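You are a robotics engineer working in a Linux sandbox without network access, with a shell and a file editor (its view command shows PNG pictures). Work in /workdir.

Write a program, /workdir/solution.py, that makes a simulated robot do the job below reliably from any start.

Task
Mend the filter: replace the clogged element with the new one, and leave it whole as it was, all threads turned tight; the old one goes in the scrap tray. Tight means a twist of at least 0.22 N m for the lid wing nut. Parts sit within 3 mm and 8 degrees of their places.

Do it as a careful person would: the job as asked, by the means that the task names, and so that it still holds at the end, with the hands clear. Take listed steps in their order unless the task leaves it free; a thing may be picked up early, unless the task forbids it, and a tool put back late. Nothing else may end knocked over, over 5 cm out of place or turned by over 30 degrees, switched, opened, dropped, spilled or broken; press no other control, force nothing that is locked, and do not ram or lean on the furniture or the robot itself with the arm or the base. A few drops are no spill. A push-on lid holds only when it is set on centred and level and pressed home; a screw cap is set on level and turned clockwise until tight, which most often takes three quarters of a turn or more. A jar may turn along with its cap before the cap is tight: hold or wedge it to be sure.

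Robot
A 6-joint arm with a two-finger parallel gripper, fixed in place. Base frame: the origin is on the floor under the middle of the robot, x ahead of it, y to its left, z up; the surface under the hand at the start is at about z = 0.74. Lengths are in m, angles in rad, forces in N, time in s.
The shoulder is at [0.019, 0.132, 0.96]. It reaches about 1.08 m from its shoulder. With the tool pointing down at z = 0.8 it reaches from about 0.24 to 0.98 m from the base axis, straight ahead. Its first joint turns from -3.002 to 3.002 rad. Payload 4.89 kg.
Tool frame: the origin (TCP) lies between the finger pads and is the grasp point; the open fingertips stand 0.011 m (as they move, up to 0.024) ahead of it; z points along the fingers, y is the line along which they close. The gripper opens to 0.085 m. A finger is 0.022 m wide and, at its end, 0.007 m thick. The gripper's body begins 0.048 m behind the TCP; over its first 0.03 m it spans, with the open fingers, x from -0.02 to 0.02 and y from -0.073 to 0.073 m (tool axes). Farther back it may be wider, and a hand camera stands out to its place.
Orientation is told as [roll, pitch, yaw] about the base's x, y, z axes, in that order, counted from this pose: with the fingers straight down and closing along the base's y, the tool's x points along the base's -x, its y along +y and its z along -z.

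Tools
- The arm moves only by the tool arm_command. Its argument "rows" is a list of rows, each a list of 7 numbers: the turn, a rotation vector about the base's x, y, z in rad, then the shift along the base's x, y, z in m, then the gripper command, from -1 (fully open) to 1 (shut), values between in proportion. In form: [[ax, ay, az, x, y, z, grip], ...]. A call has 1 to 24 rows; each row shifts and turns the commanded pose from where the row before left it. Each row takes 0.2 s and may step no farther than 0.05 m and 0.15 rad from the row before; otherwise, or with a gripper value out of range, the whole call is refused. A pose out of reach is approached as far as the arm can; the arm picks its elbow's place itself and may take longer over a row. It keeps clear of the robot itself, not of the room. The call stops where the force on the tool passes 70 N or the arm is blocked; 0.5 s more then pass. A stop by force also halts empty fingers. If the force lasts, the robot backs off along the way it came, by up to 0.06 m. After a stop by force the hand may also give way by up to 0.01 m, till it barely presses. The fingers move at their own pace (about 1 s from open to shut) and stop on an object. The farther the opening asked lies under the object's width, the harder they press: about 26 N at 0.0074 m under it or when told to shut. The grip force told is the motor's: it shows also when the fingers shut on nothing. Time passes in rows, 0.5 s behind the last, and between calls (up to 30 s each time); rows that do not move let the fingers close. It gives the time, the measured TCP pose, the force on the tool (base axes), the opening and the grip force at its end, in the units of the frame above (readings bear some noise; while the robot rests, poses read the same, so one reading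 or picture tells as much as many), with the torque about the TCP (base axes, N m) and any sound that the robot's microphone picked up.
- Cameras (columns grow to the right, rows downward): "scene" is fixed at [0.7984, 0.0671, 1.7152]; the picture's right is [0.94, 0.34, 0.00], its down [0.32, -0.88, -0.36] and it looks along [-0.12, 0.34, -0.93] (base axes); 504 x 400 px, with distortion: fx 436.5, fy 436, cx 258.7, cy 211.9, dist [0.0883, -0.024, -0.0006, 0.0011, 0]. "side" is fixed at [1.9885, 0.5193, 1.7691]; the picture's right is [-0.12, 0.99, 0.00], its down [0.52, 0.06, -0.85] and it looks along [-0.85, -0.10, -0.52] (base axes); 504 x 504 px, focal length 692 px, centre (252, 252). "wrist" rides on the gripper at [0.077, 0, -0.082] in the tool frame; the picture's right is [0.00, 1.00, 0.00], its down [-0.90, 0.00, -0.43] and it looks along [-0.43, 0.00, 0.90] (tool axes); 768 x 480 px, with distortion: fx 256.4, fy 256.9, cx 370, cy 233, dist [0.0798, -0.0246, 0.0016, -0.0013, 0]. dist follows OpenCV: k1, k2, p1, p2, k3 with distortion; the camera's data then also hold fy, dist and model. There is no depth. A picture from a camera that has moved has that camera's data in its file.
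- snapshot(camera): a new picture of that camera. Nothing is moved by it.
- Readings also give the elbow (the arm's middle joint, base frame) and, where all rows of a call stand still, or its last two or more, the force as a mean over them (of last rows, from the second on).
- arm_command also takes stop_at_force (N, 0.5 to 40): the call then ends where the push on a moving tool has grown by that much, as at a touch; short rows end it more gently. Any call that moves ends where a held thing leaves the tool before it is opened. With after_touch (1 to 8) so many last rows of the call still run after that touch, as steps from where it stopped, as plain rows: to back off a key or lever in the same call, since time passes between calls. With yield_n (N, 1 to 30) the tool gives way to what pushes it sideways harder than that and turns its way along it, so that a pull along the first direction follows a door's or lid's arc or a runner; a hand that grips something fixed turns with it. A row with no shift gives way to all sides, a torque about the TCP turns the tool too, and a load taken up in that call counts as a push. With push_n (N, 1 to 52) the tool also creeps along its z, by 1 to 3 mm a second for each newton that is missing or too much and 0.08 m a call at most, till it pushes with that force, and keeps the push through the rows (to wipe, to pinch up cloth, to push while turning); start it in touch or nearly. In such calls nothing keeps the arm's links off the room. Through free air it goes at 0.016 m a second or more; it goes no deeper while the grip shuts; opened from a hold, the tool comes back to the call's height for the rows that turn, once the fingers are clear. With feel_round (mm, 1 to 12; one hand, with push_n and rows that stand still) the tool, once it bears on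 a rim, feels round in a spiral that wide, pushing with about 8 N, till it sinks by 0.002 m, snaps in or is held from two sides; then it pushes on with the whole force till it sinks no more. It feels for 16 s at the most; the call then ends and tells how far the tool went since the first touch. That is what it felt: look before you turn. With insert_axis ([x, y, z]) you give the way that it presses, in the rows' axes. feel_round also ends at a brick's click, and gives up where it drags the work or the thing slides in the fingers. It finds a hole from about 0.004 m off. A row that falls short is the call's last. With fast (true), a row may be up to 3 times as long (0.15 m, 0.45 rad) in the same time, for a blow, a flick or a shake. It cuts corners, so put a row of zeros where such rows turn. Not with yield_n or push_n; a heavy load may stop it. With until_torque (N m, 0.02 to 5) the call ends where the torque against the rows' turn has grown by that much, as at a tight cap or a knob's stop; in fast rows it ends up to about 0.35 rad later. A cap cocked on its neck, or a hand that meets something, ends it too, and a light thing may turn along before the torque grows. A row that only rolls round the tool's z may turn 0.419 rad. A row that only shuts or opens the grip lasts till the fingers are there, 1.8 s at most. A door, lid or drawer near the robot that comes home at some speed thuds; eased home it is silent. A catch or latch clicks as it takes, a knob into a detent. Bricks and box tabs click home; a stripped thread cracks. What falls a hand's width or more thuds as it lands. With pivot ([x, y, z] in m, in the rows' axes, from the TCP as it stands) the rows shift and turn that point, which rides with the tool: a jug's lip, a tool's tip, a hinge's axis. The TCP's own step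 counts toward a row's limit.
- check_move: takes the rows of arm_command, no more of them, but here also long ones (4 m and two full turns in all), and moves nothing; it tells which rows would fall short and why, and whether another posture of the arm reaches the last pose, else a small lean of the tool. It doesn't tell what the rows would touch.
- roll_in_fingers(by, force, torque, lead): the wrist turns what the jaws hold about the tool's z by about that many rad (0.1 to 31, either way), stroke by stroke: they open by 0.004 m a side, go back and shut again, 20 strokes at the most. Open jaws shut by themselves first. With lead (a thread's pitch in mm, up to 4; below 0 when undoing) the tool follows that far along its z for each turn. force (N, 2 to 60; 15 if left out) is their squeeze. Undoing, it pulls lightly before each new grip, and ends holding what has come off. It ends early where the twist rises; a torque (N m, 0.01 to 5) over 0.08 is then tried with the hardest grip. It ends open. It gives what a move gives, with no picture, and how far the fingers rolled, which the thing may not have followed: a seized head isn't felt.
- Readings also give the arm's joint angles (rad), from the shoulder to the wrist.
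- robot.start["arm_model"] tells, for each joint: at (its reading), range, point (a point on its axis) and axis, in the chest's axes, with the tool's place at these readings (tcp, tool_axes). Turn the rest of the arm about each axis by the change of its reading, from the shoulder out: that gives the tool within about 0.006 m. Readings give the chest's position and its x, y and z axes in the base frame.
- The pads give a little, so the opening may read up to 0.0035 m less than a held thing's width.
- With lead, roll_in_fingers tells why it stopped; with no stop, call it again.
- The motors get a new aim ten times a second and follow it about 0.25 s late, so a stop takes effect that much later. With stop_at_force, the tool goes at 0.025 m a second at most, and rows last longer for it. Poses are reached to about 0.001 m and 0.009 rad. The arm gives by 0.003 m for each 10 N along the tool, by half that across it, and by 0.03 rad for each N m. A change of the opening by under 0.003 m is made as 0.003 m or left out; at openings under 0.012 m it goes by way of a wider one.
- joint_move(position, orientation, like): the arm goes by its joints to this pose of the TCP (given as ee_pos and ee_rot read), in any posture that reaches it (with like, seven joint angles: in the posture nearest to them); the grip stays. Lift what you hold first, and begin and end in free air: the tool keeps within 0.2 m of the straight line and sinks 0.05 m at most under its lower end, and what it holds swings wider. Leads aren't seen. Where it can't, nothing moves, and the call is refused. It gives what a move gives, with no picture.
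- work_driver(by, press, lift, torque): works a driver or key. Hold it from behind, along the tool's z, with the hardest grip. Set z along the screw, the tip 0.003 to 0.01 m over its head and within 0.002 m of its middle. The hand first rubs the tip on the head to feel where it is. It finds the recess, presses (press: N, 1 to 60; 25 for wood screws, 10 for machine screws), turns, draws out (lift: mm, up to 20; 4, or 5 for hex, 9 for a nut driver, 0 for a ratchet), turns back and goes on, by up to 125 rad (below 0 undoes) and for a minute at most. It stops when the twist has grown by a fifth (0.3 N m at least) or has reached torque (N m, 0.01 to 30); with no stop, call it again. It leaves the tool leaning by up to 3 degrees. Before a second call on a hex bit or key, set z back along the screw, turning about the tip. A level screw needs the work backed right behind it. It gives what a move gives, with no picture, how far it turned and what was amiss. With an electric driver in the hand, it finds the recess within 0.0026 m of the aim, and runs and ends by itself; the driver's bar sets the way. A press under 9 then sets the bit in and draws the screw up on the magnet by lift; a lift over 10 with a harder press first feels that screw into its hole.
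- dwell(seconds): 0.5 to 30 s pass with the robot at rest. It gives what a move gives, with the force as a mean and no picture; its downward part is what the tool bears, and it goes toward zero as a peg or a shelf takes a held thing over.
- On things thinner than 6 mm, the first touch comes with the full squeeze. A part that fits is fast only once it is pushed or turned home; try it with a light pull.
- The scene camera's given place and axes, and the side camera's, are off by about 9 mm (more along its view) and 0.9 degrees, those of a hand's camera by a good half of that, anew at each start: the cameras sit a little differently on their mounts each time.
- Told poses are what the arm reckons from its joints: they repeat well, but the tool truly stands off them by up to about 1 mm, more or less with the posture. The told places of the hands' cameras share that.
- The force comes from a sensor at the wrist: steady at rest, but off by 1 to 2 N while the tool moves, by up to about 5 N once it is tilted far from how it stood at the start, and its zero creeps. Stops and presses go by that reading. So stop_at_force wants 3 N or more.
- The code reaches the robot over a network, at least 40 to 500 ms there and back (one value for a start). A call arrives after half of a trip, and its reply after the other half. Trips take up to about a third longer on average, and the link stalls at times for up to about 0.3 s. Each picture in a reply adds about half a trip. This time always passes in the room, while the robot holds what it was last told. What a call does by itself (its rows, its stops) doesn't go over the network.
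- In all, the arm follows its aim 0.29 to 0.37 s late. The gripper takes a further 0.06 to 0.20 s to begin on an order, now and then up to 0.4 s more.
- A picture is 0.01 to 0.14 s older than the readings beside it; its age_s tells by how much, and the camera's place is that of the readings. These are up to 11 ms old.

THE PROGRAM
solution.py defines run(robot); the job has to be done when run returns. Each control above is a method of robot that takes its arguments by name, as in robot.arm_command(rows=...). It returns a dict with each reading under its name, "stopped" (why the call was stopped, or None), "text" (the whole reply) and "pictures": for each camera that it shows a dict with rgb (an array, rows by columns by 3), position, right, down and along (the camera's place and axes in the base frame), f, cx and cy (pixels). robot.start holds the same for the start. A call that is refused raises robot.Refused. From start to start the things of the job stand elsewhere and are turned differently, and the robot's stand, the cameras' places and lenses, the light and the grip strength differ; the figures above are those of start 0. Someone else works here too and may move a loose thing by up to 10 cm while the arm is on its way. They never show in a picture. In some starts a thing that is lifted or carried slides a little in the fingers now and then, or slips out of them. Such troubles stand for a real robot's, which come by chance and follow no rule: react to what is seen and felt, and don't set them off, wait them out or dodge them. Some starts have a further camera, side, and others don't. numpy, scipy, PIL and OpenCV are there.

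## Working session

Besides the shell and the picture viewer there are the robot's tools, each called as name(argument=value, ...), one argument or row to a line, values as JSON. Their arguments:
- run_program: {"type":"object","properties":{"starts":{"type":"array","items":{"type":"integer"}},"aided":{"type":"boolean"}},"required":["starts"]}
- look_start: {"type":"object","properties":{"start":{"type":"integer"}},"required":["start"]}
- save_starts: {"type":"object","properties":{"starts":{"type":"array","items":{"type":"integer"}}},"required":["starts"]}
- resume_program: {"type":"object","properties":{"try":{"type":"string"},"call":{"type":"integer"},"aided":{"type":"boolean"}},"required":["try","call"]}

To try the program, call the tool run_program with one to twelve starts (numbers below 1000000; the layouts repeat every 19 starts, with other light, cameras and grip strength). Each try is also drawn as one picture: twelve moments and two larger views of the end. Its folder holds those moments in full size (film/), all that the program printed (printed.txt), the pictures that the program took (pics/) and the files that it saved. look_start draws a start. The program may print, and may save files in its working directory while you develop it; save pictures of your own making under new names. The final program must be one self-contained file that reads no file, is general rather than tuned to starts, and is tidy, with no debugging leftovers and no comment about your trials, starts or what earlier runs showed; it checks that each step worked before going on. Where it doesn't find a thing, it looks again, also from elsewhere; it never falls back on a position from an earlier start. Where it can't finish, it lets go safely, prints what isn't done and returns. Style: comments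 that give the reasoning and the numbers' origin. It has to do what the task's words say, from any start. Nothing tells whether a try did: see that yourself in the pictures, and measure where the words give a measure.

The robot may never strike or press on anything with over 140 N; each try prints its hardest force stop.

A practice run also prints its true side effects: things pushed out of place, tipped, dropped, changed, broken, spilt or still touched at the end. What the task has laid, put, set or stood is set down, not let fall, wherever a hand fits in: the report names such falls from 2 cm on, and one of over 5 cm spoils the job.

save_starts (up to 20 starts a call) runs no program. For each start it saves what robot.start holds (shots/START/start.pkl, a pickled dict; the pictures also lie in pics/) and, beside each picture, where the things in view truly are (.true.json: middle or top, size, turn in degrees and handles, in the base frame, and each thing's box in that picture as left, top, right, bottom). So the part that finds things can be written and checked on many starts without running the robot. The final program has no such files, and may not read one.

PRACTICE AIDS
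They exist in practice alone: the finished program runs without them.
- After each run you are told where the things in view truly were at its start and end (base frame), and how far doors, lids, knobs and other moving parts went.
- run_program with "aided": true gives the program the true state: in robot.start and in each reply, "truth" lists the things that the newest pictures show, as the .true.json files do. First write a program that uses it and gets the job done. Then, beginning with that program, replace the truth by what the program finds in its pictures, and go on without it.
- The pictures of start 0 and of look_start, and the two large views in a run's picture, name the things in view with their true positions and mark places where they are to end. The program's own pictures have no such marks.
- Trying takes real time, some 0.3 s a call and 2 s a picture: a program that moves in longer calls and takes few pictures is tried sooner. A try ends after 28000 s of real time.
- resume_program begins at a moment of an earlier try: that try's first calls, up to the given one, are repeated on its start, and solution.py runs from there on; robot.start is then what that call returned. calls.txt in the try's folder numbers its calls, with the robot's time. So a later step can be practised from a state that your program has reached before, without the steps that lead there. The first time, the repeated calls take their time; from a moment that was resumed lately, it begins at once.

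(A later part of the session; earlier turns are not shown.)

View /workdir/runs/047_start4016/film.png

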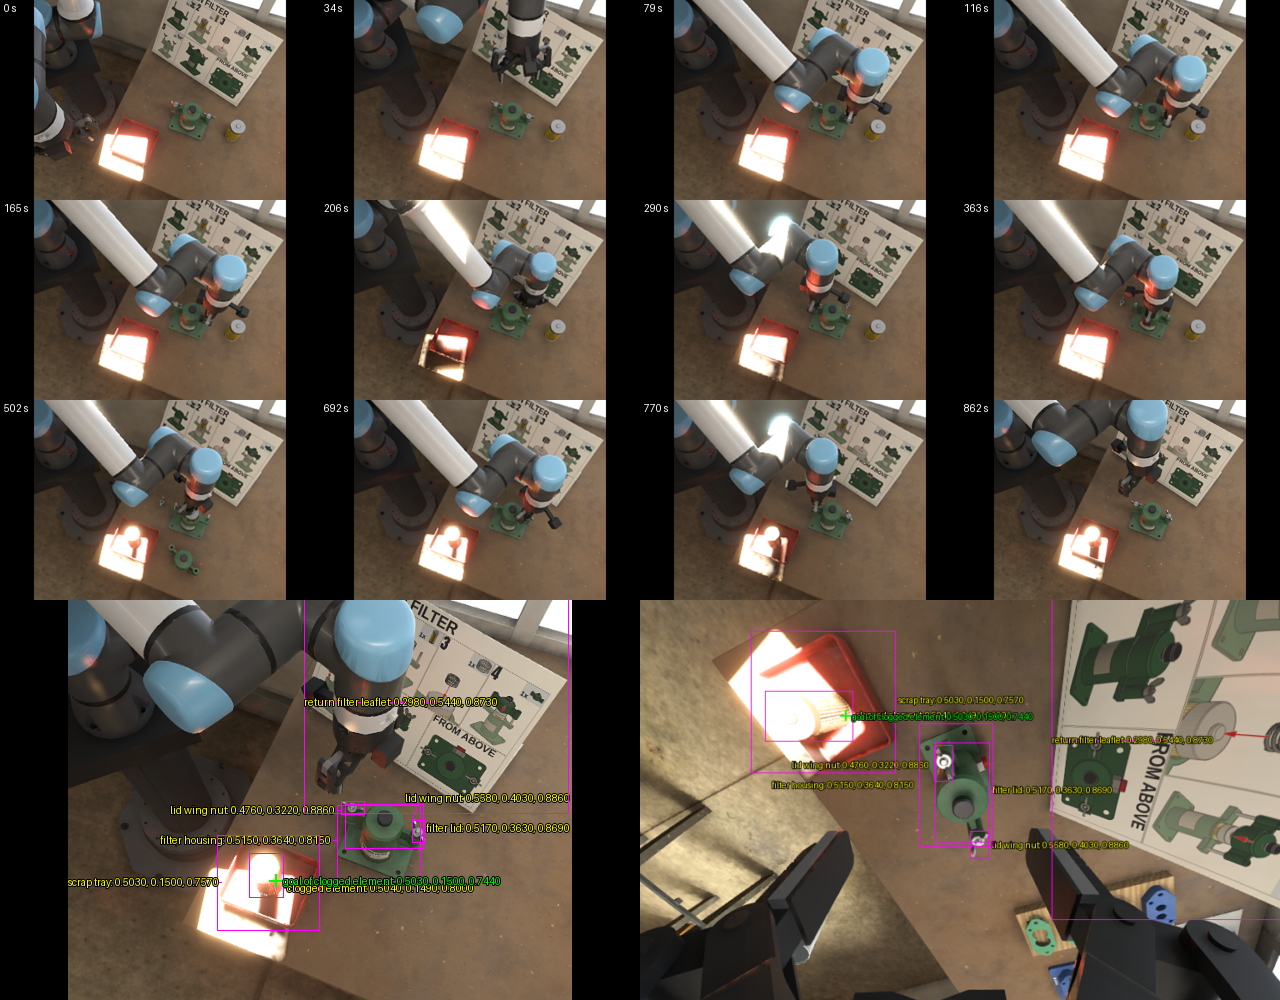

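View /workdir/runs/047_start4019/film.png

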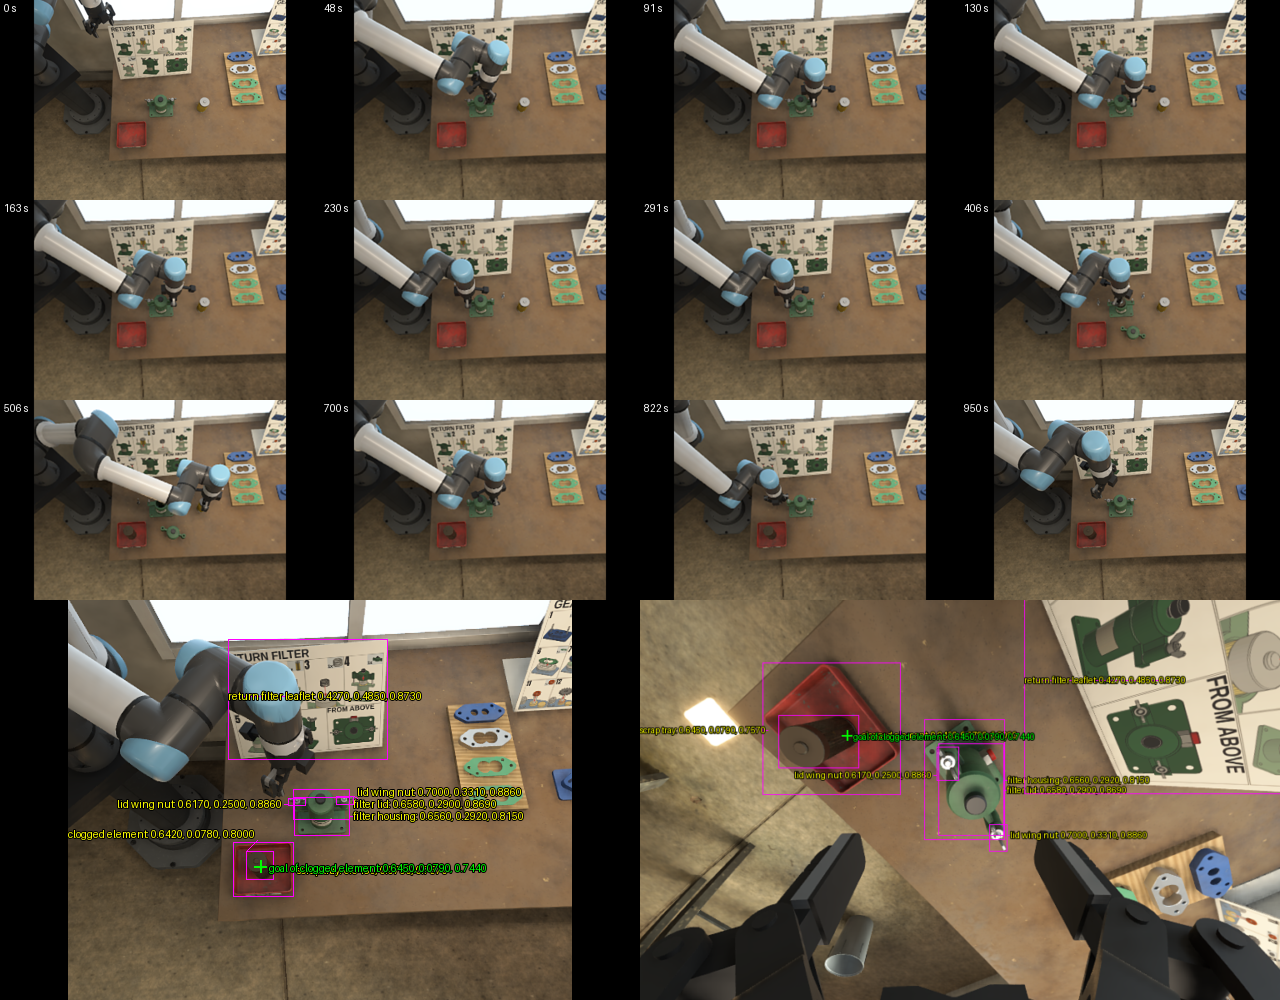

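View /workdir/runs/047_start4018/film.png

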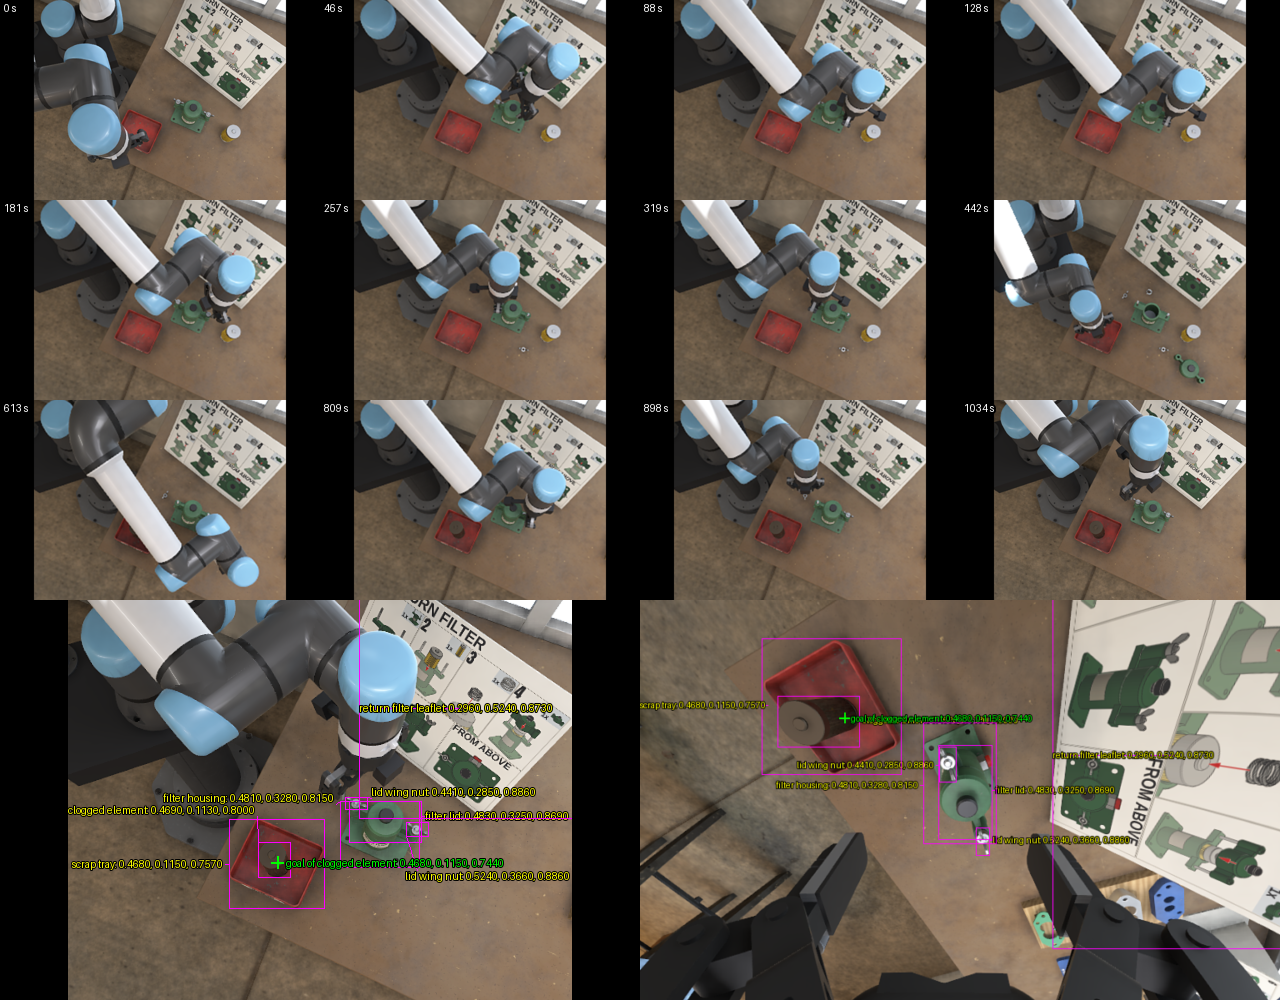

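```bash
cd /workdir && awk '$2>680 && $2<745' runs/047_start4016/calls.txt | tr '\n' ';'; echo; head -3 runs/047_start4016/calls.txt; cat dev/tail.py | head -80
```

```text
322 680.2 s arm_command;323 682.1 s arm_command;324 686.2 s arm_command;325 687.9 s arm_command;326 690.4 s arm_command;327 691.9 s arm_command;328 693.7 s arm_command;329 694.8 s arm_command;330 695.9 s arm_command;331 697.1 s arm_command;332 698.3 s arm_command;333 699.4 s arm_command;334 700.5 s arm_command;335 701.6 s arm_command;336 702.8 s arm_command;337 703.9 s arm_command;338 705.0 s arm_command;339 706.5 s arm_command;340 708.5 s arm_command;341 708.7 s snapshot;342 711.5 s arm_command;343 713.4 s arm_command;344 713.6 s snapshot;345 717.2 s arm_command;346 717.5 s snapshot;347 720.5 s arm_command;348 720.8 s snapshot;349 722.8 s arm_command;350 724.5 s arm_command;351 726.7 s arm_command;352 729.8 s arm_command;353 730.1 s snapshot;354 732.7 s arm_command;355 732.9 s snapshot;356 735.1 s arm_command;357 738.3 s arm_command;358 739.8 s arm_command;359 741.2 s arm_command;360 742.9 s arm_command;361 744.4 s arm_command;
1 4.3 s arm_command
2 5.6 s arm_command
3 5.9 s snapshot


# ============================================================================= development logging
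import functools, pickle, time, traceback
np.set_printoptions(precision=1, suppress=True, linewidth=250)
class DEV:
    log = None; n = 0; depth = 0; truth = []; job = None; t = 0; meta = []; last = {}
def say(*a):
    print('%3d %4.0f' % (DEV.n, DEV.t), ' ' * DEV.depth, *a, file=DEV.log, flush=True)
TRUE_NAMES = {'housing': 'filter housing', 'lid': 'filter lid', 'wing nut': 'lid wing nut', 'spring': 'filter spring', 'scrap tray': 'scrap tray', 'new element': 'new element', 'clogged element': 'clogged element'}
def versus(part, T=None):
    T = part.T if T is None else T
    m = part.kind.middle(T)
    L = [t for t in DEV.truth if t['name'] == TRUE_NAMES[part.kind.name]]
    if not L: return ''
    t = min(L, key=lambda t: length(t['centre'] - m)); c = np.array(t['centre'])
    if part.kind.name == 'housing': c = c - carry(pose(turn=np.radians(t['yaw']) * Z), [0, .0028, 0])
    return 'err %s yaw %.1f tilt %s' % ((m - c) * 1000, np.degrees(wrap(heading(T[:3, 0]) - np.radians(t['yaw']), PI)) if part.kind.period else 0, t['tilt'])
class Spy:
    def __init__(s, robot):
        s.r = robot; s.Refused = robot.Refused; s.start = robot.start; DEV.truth = robot.start.get('truth') or []
    def arm_command(s, **k):
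        r = s.r.arm_command(**k); DEV.n += 1; DEV.t = r['time']; DEV.last = r
        rows = np.array(k['rows']); opt = {a: b for a, b in k.items() if a != 'rows'}
        extra = [x[:150] for x in r['text'].split('\n') if x.split(':')[0] not in ('time','ee_pos','ee_rot','contact_force','moment','width','grasp_force','joint angles','elbow','chest position','chest axes',"joints allow a turn about the tool's z of",'mean force') and 'as much as' not in x]
        say('  .', len(rows), 'd', rows[:, 3:6].sum(0) * 1000, 'r %.2f' % rows[:, 2].sum(), opt or '', '->', np.array(r['ee_pos']) * 1000, 'w %.1f' % (r['width'] * 1000), 'F', np.array(r['contact_force']), 'Mz %.2f q6 %.2f' % (r['moment'][2], r['joint angles'][6]), *extra)
        return r
    def snapshot(s, **k):
        r = s.r.snapshot(**k); DEV.n += 1; DEV.truth = r.get('truth') or []
        l = DEV.last or s.start
        DEV.meta.append(dict(n=DEV.n, cam=k['camera'], truth=DEV.truth, stack=[f.name for f in traceback.extract_stack()], held=DEV.job.held and (DEV.job.held.kind.name, DEV.job.held.local.copy()), **{a: l[a] for a in ('ee_pos', 'ee_rot', 'width')}))
        return r
def traced(cls, name):
    f = getattr(cls, name)
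    @functools.wraps(f)
    def g(self, *a, **k):
        say('>', name, *[x.kind.name for x in a if isinstance(x, Part)]); DEV.depth += 1; t = time.process_time()
        try: r = f(self, *a, **k)
        except (Setback, Unfinished) as e:
            if not hasattr(e, 'told'): e.told = 1; say('!!', type(e).__name__, e)
            raise
        finally: DEV.depth -= 1
        if name == 'choose_grip' and r[1]: say('= cost %.2f' % r[0], 'opening %.0f' % (r[1].opening * 1000), 'working', r[1].working, 'cpu %.1f' % (time.process_time() - t))
        if name == 'choose_spot': say('= spot', carry(inverse(self.housing.T), r[:3, 3]) * 1000, 'cpu %.1f' % (time.process_time() - t))
        if name in ('take', 'let_go', 'survey', 'find'): 
            pickle.dump({k: v for k, v in vars(self).items() if k != 'arm'} | {'mount': self.arm.mount}, open('/dev/null', 'wb')) if 0 else None
        return r
    setattr(cls, name, g)
for _n in 'find reach pick fetch park set_down insert let_go choose_spot'.split(): traced(Handler, _n)
for _n in 'survey unscrew screw_on tighten take_off scrap fit fit_lid recover withdraw leave'.split(): traced(Job, _n)
_fit = fit_edges
def fit_edges(shape, T, views, others, slack, axes=np.eye(3), reach=6):
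    r = _fit(shape, T, views, others, slack, axes, reach); DEV.fit = r; return r
_colour = Scene.colour
def colour(self, part, T, view):
    DEV.colour = _colour(self, part, T, view); 
    if traceback.extract_stack()[-2].name == 'reach': say('colour at grip %.2f' % DEV.colour)
    return DEV.colour
Scene.colour = colour
_measure = Scene.measure
def measure(self, part, views, spins=None):
    r = _measure(self, part, views, spins)
    if traceback.extract_stack()[-2].name == "sightings": say("sighting", part.kind.name, "seated" if part.on else "loose", r[0][:3, 3] * 1000, "%.2f" % r[1], versus(part, r[0]))
    return r
Scene.measure = measure
_track = Scene.track
def track(self, part, views, spins=None):
    b = part.T; DEV.colour = 0; r = _track(self, part, views, spins)
    say('track' if r else 'TRACK FAILED', part.kind.name, len(views), 'pic', len(DEV.meta), 's %.2f c %.2f' % (DEV.fit[1], DEV.colour), 'moved', (DEV.fit[0] - b)[:3, 3] * 1000, '%.1f' % np.degrees(turn_between(b, DEV.fit[0])[2]), versus(part)); return r
Scene.track = track
_cands = Scene.candidates
def candidates(self, part, views, places, propped=False):
    t = time.process_time(); r = _cands(self, part, views, places, propped)
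    say('candidates', 'PROPPED' * propped, part.kind.name, [(T[:3, 3] * 1000, '%.0f' % np.degrees(np.arccos(min(T[2, 2], 1))), versus(part, T)) for T in r[:3]], 'cpu %.1f' % (time.process_time() - t)); return r
Scene.candidates = candidates
_look = Handler.look
def look(self):
    b = self.held and self.held.T; v = _look(self)
    if self.held:
        T, s = DEV.fit; R = self.arm.T[:3, :3]; k = self.held.kind
```

```bash
cd /workdir && cat > solution.py <<'E'
def run(robot):
    print('time', robot.start['time'], 'tcp', robot.start['ee_pos'], 'moment', robot.start['moment'], 'width', robot.start['width'])
E
```

```text
(no output)
```

resume_program(
  try="047_start4016",
  call=338,
)

```text
start 4016: the program ran to its end; ended at 705 s after 0 calls; force stops 0; side effects: rf nut1 is still touched; picture: runs/048_start4016/film.png
truly, at the start (base frame, m): new element middle [0.621, 0.489, 0.796], turned -14.0 degrees; filter lid middle [0.518, 0.362, 0.869], turned 45.0 degrees; lid wing nut middle [0.477, 0.321, 0.886], turned 45.0 degrees; lid wing nut middle [0.559, 0.403, 0.886], turned 45.0 degrees; scrap top [0.503, 0.15, 0.744], turned 45.0 degrees; scrap tray middle [0.503, 0.15, 0.757], turned 45.0 degrees
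truly, at the end (base frame, m): new element middle [0.517, 0.363, 0.808], turned -19.0 degrees; filter lid middle [0.517, 0.363, 0.869], turned 44.0 degrees; lid wing nut middle [0.397, 0.303, 0.75], turned -44.0 degrees; lid wing nut middle [0.558, 0.403, 0.886], turned 177.0 degrees; clogged element middle [0.504, 0.149, 0.8], turned 29.0 degrees; scrap top [0.503, 0.15, 0.744], turned 45.0 degrees; filter housing middle [0.515, 0.365, 0.815], turned 45.0 degrees; return filter leaflet middle [0.298, 0.544, 0.873], turned 29.0 degrees; scrap tray middle [0.503, 0.15, 0.757], turned 45.0 degrees
time 705.0 tcp [0.5587, 0.4036, 0.9027] moment [0.01, 0.06, 0.5] width 0.016
```

```bash
cd /workdir && cp final_047.py solution.py && cmp solution.py runs/047_start4016/solution.py && echo restored
```

```text
restored
```

```bash
cd /workdir && python - <<'E'
import glob,cv2,numpy as np
for s,out in ((4018,'m1.png'),(4019,'m2.png')):
    fs=sorted(f for f in glob.glob(f'runs/047_start{s}/pics/*wrist*') if f.endswith(('png','jpg')))
    print(s,len(fs))
    fs=fs[11:]
    ims=[]
    for f in fs:
        im=cv2.resize(cv2.imread(f)[60:420,170:570],(160,144),interpolation=cv2.INTER_AREA)
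        cv2.putText(im,f.split('/')[-1][:3],(2,12),0,0.45,(0,255,255),1); ims.append(im)
    n=11
    while len(ims)%n: ims.append(ims[0]*0)
    cv2.imwrite(out,np.vstack([np.hstack(ims[i:i+n]) for i in range(0,len(ims),n)]))
E
```

```text
4018 104
4019 86
```

View /workdir/m1.png

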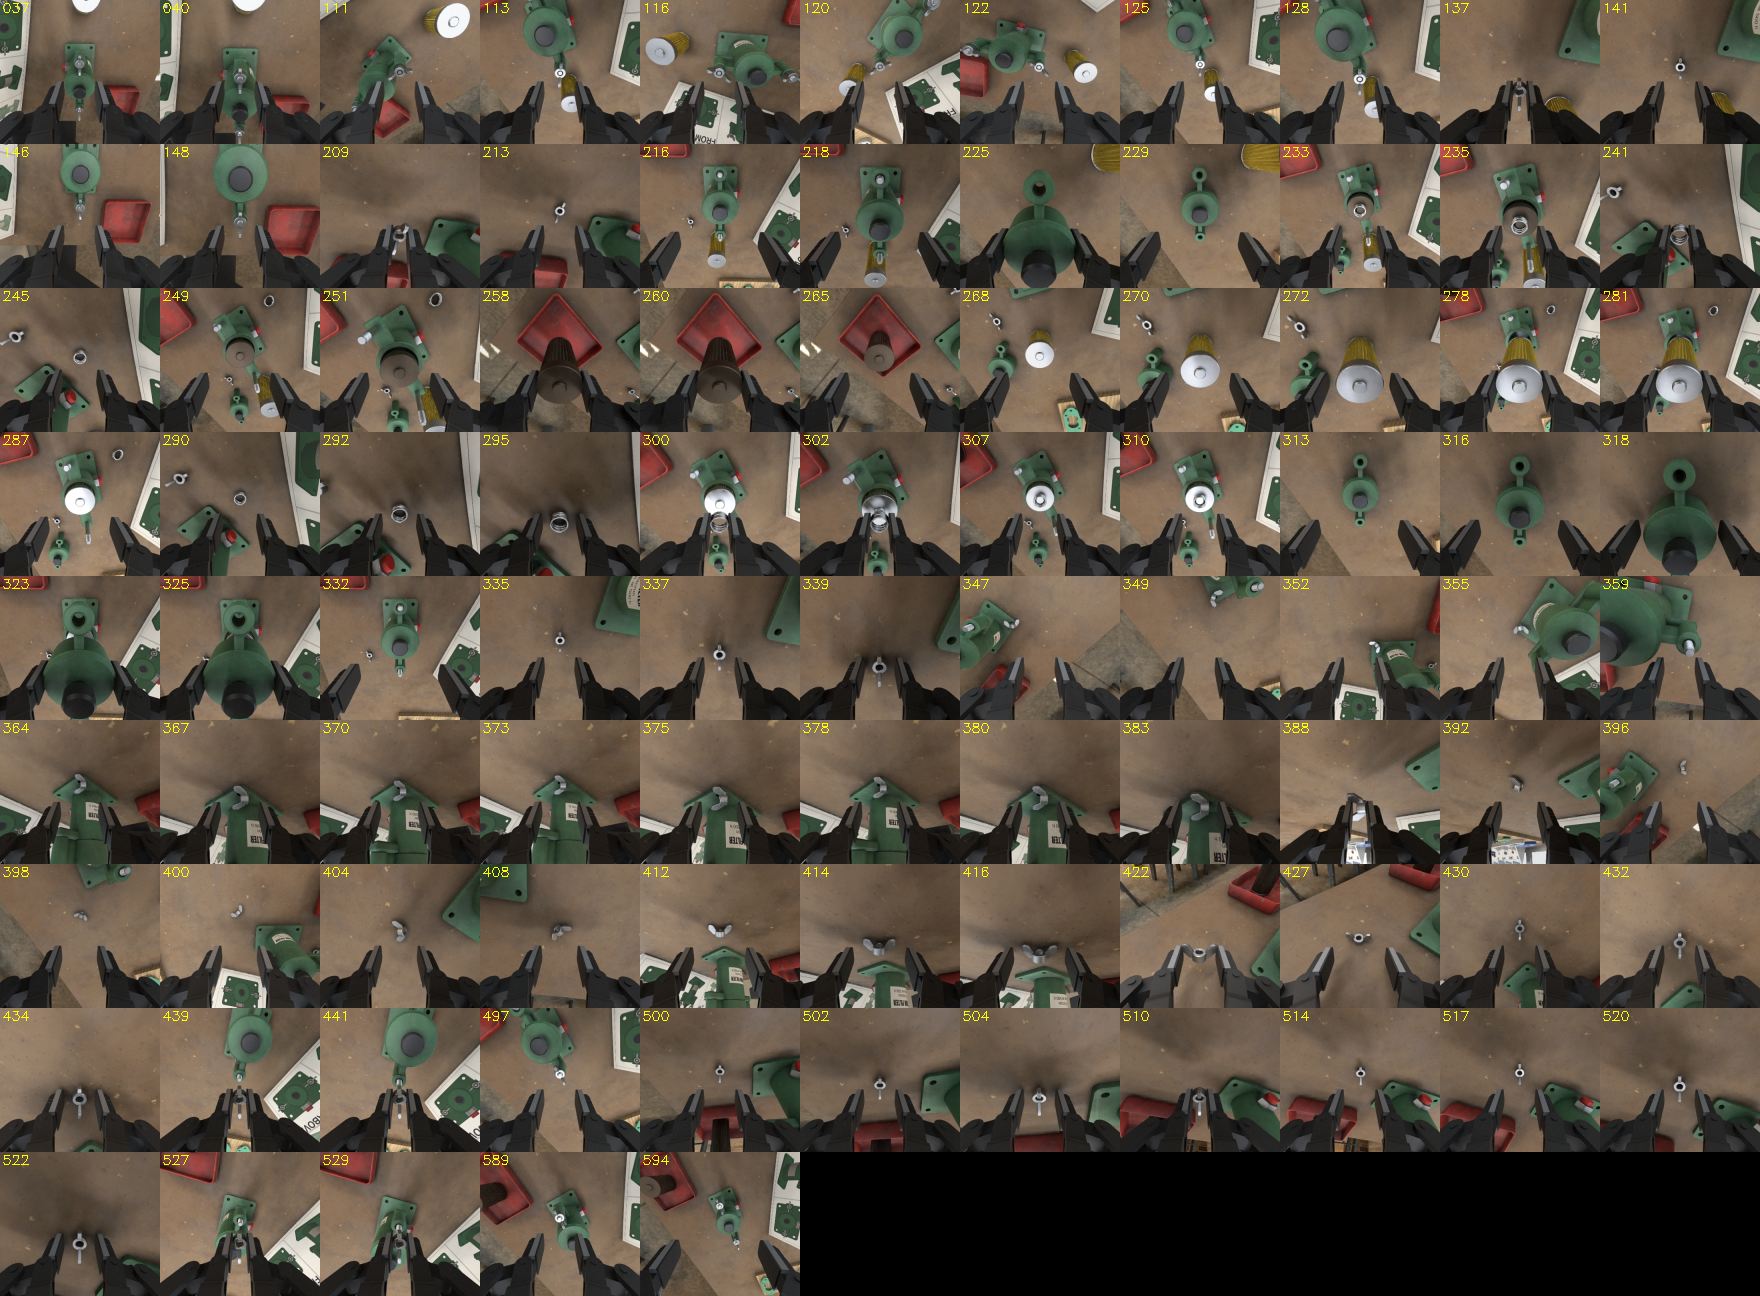

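View /workdir/m2.png

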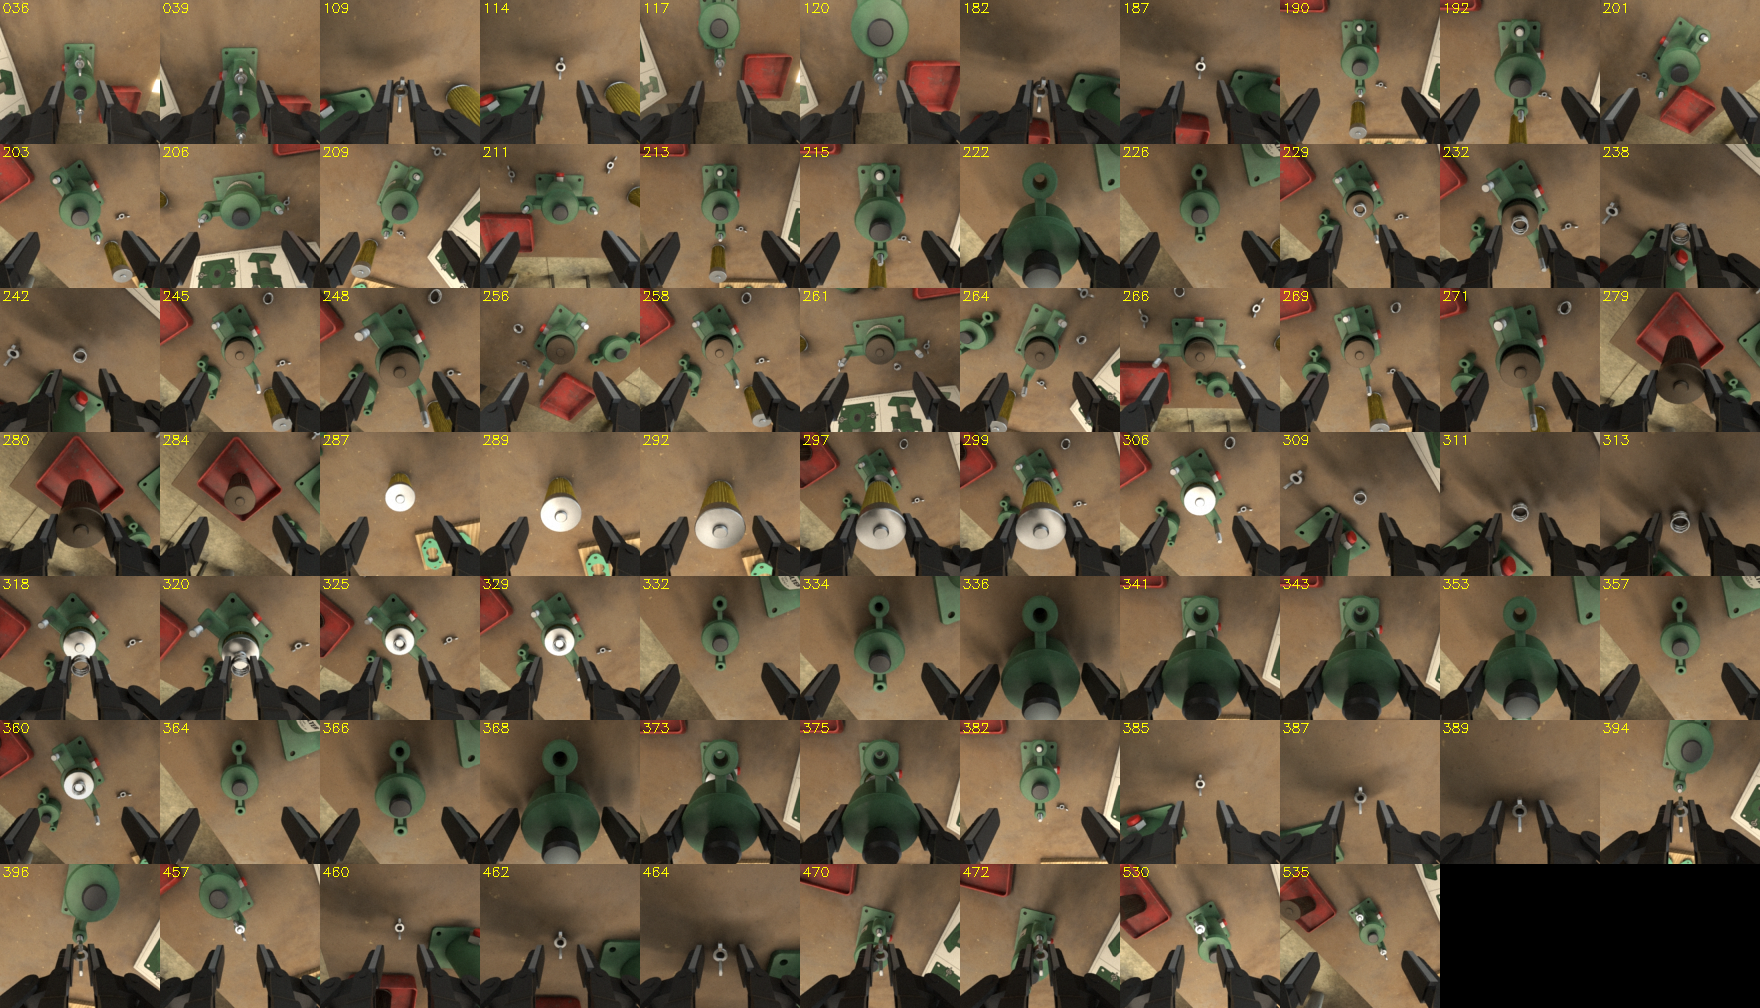

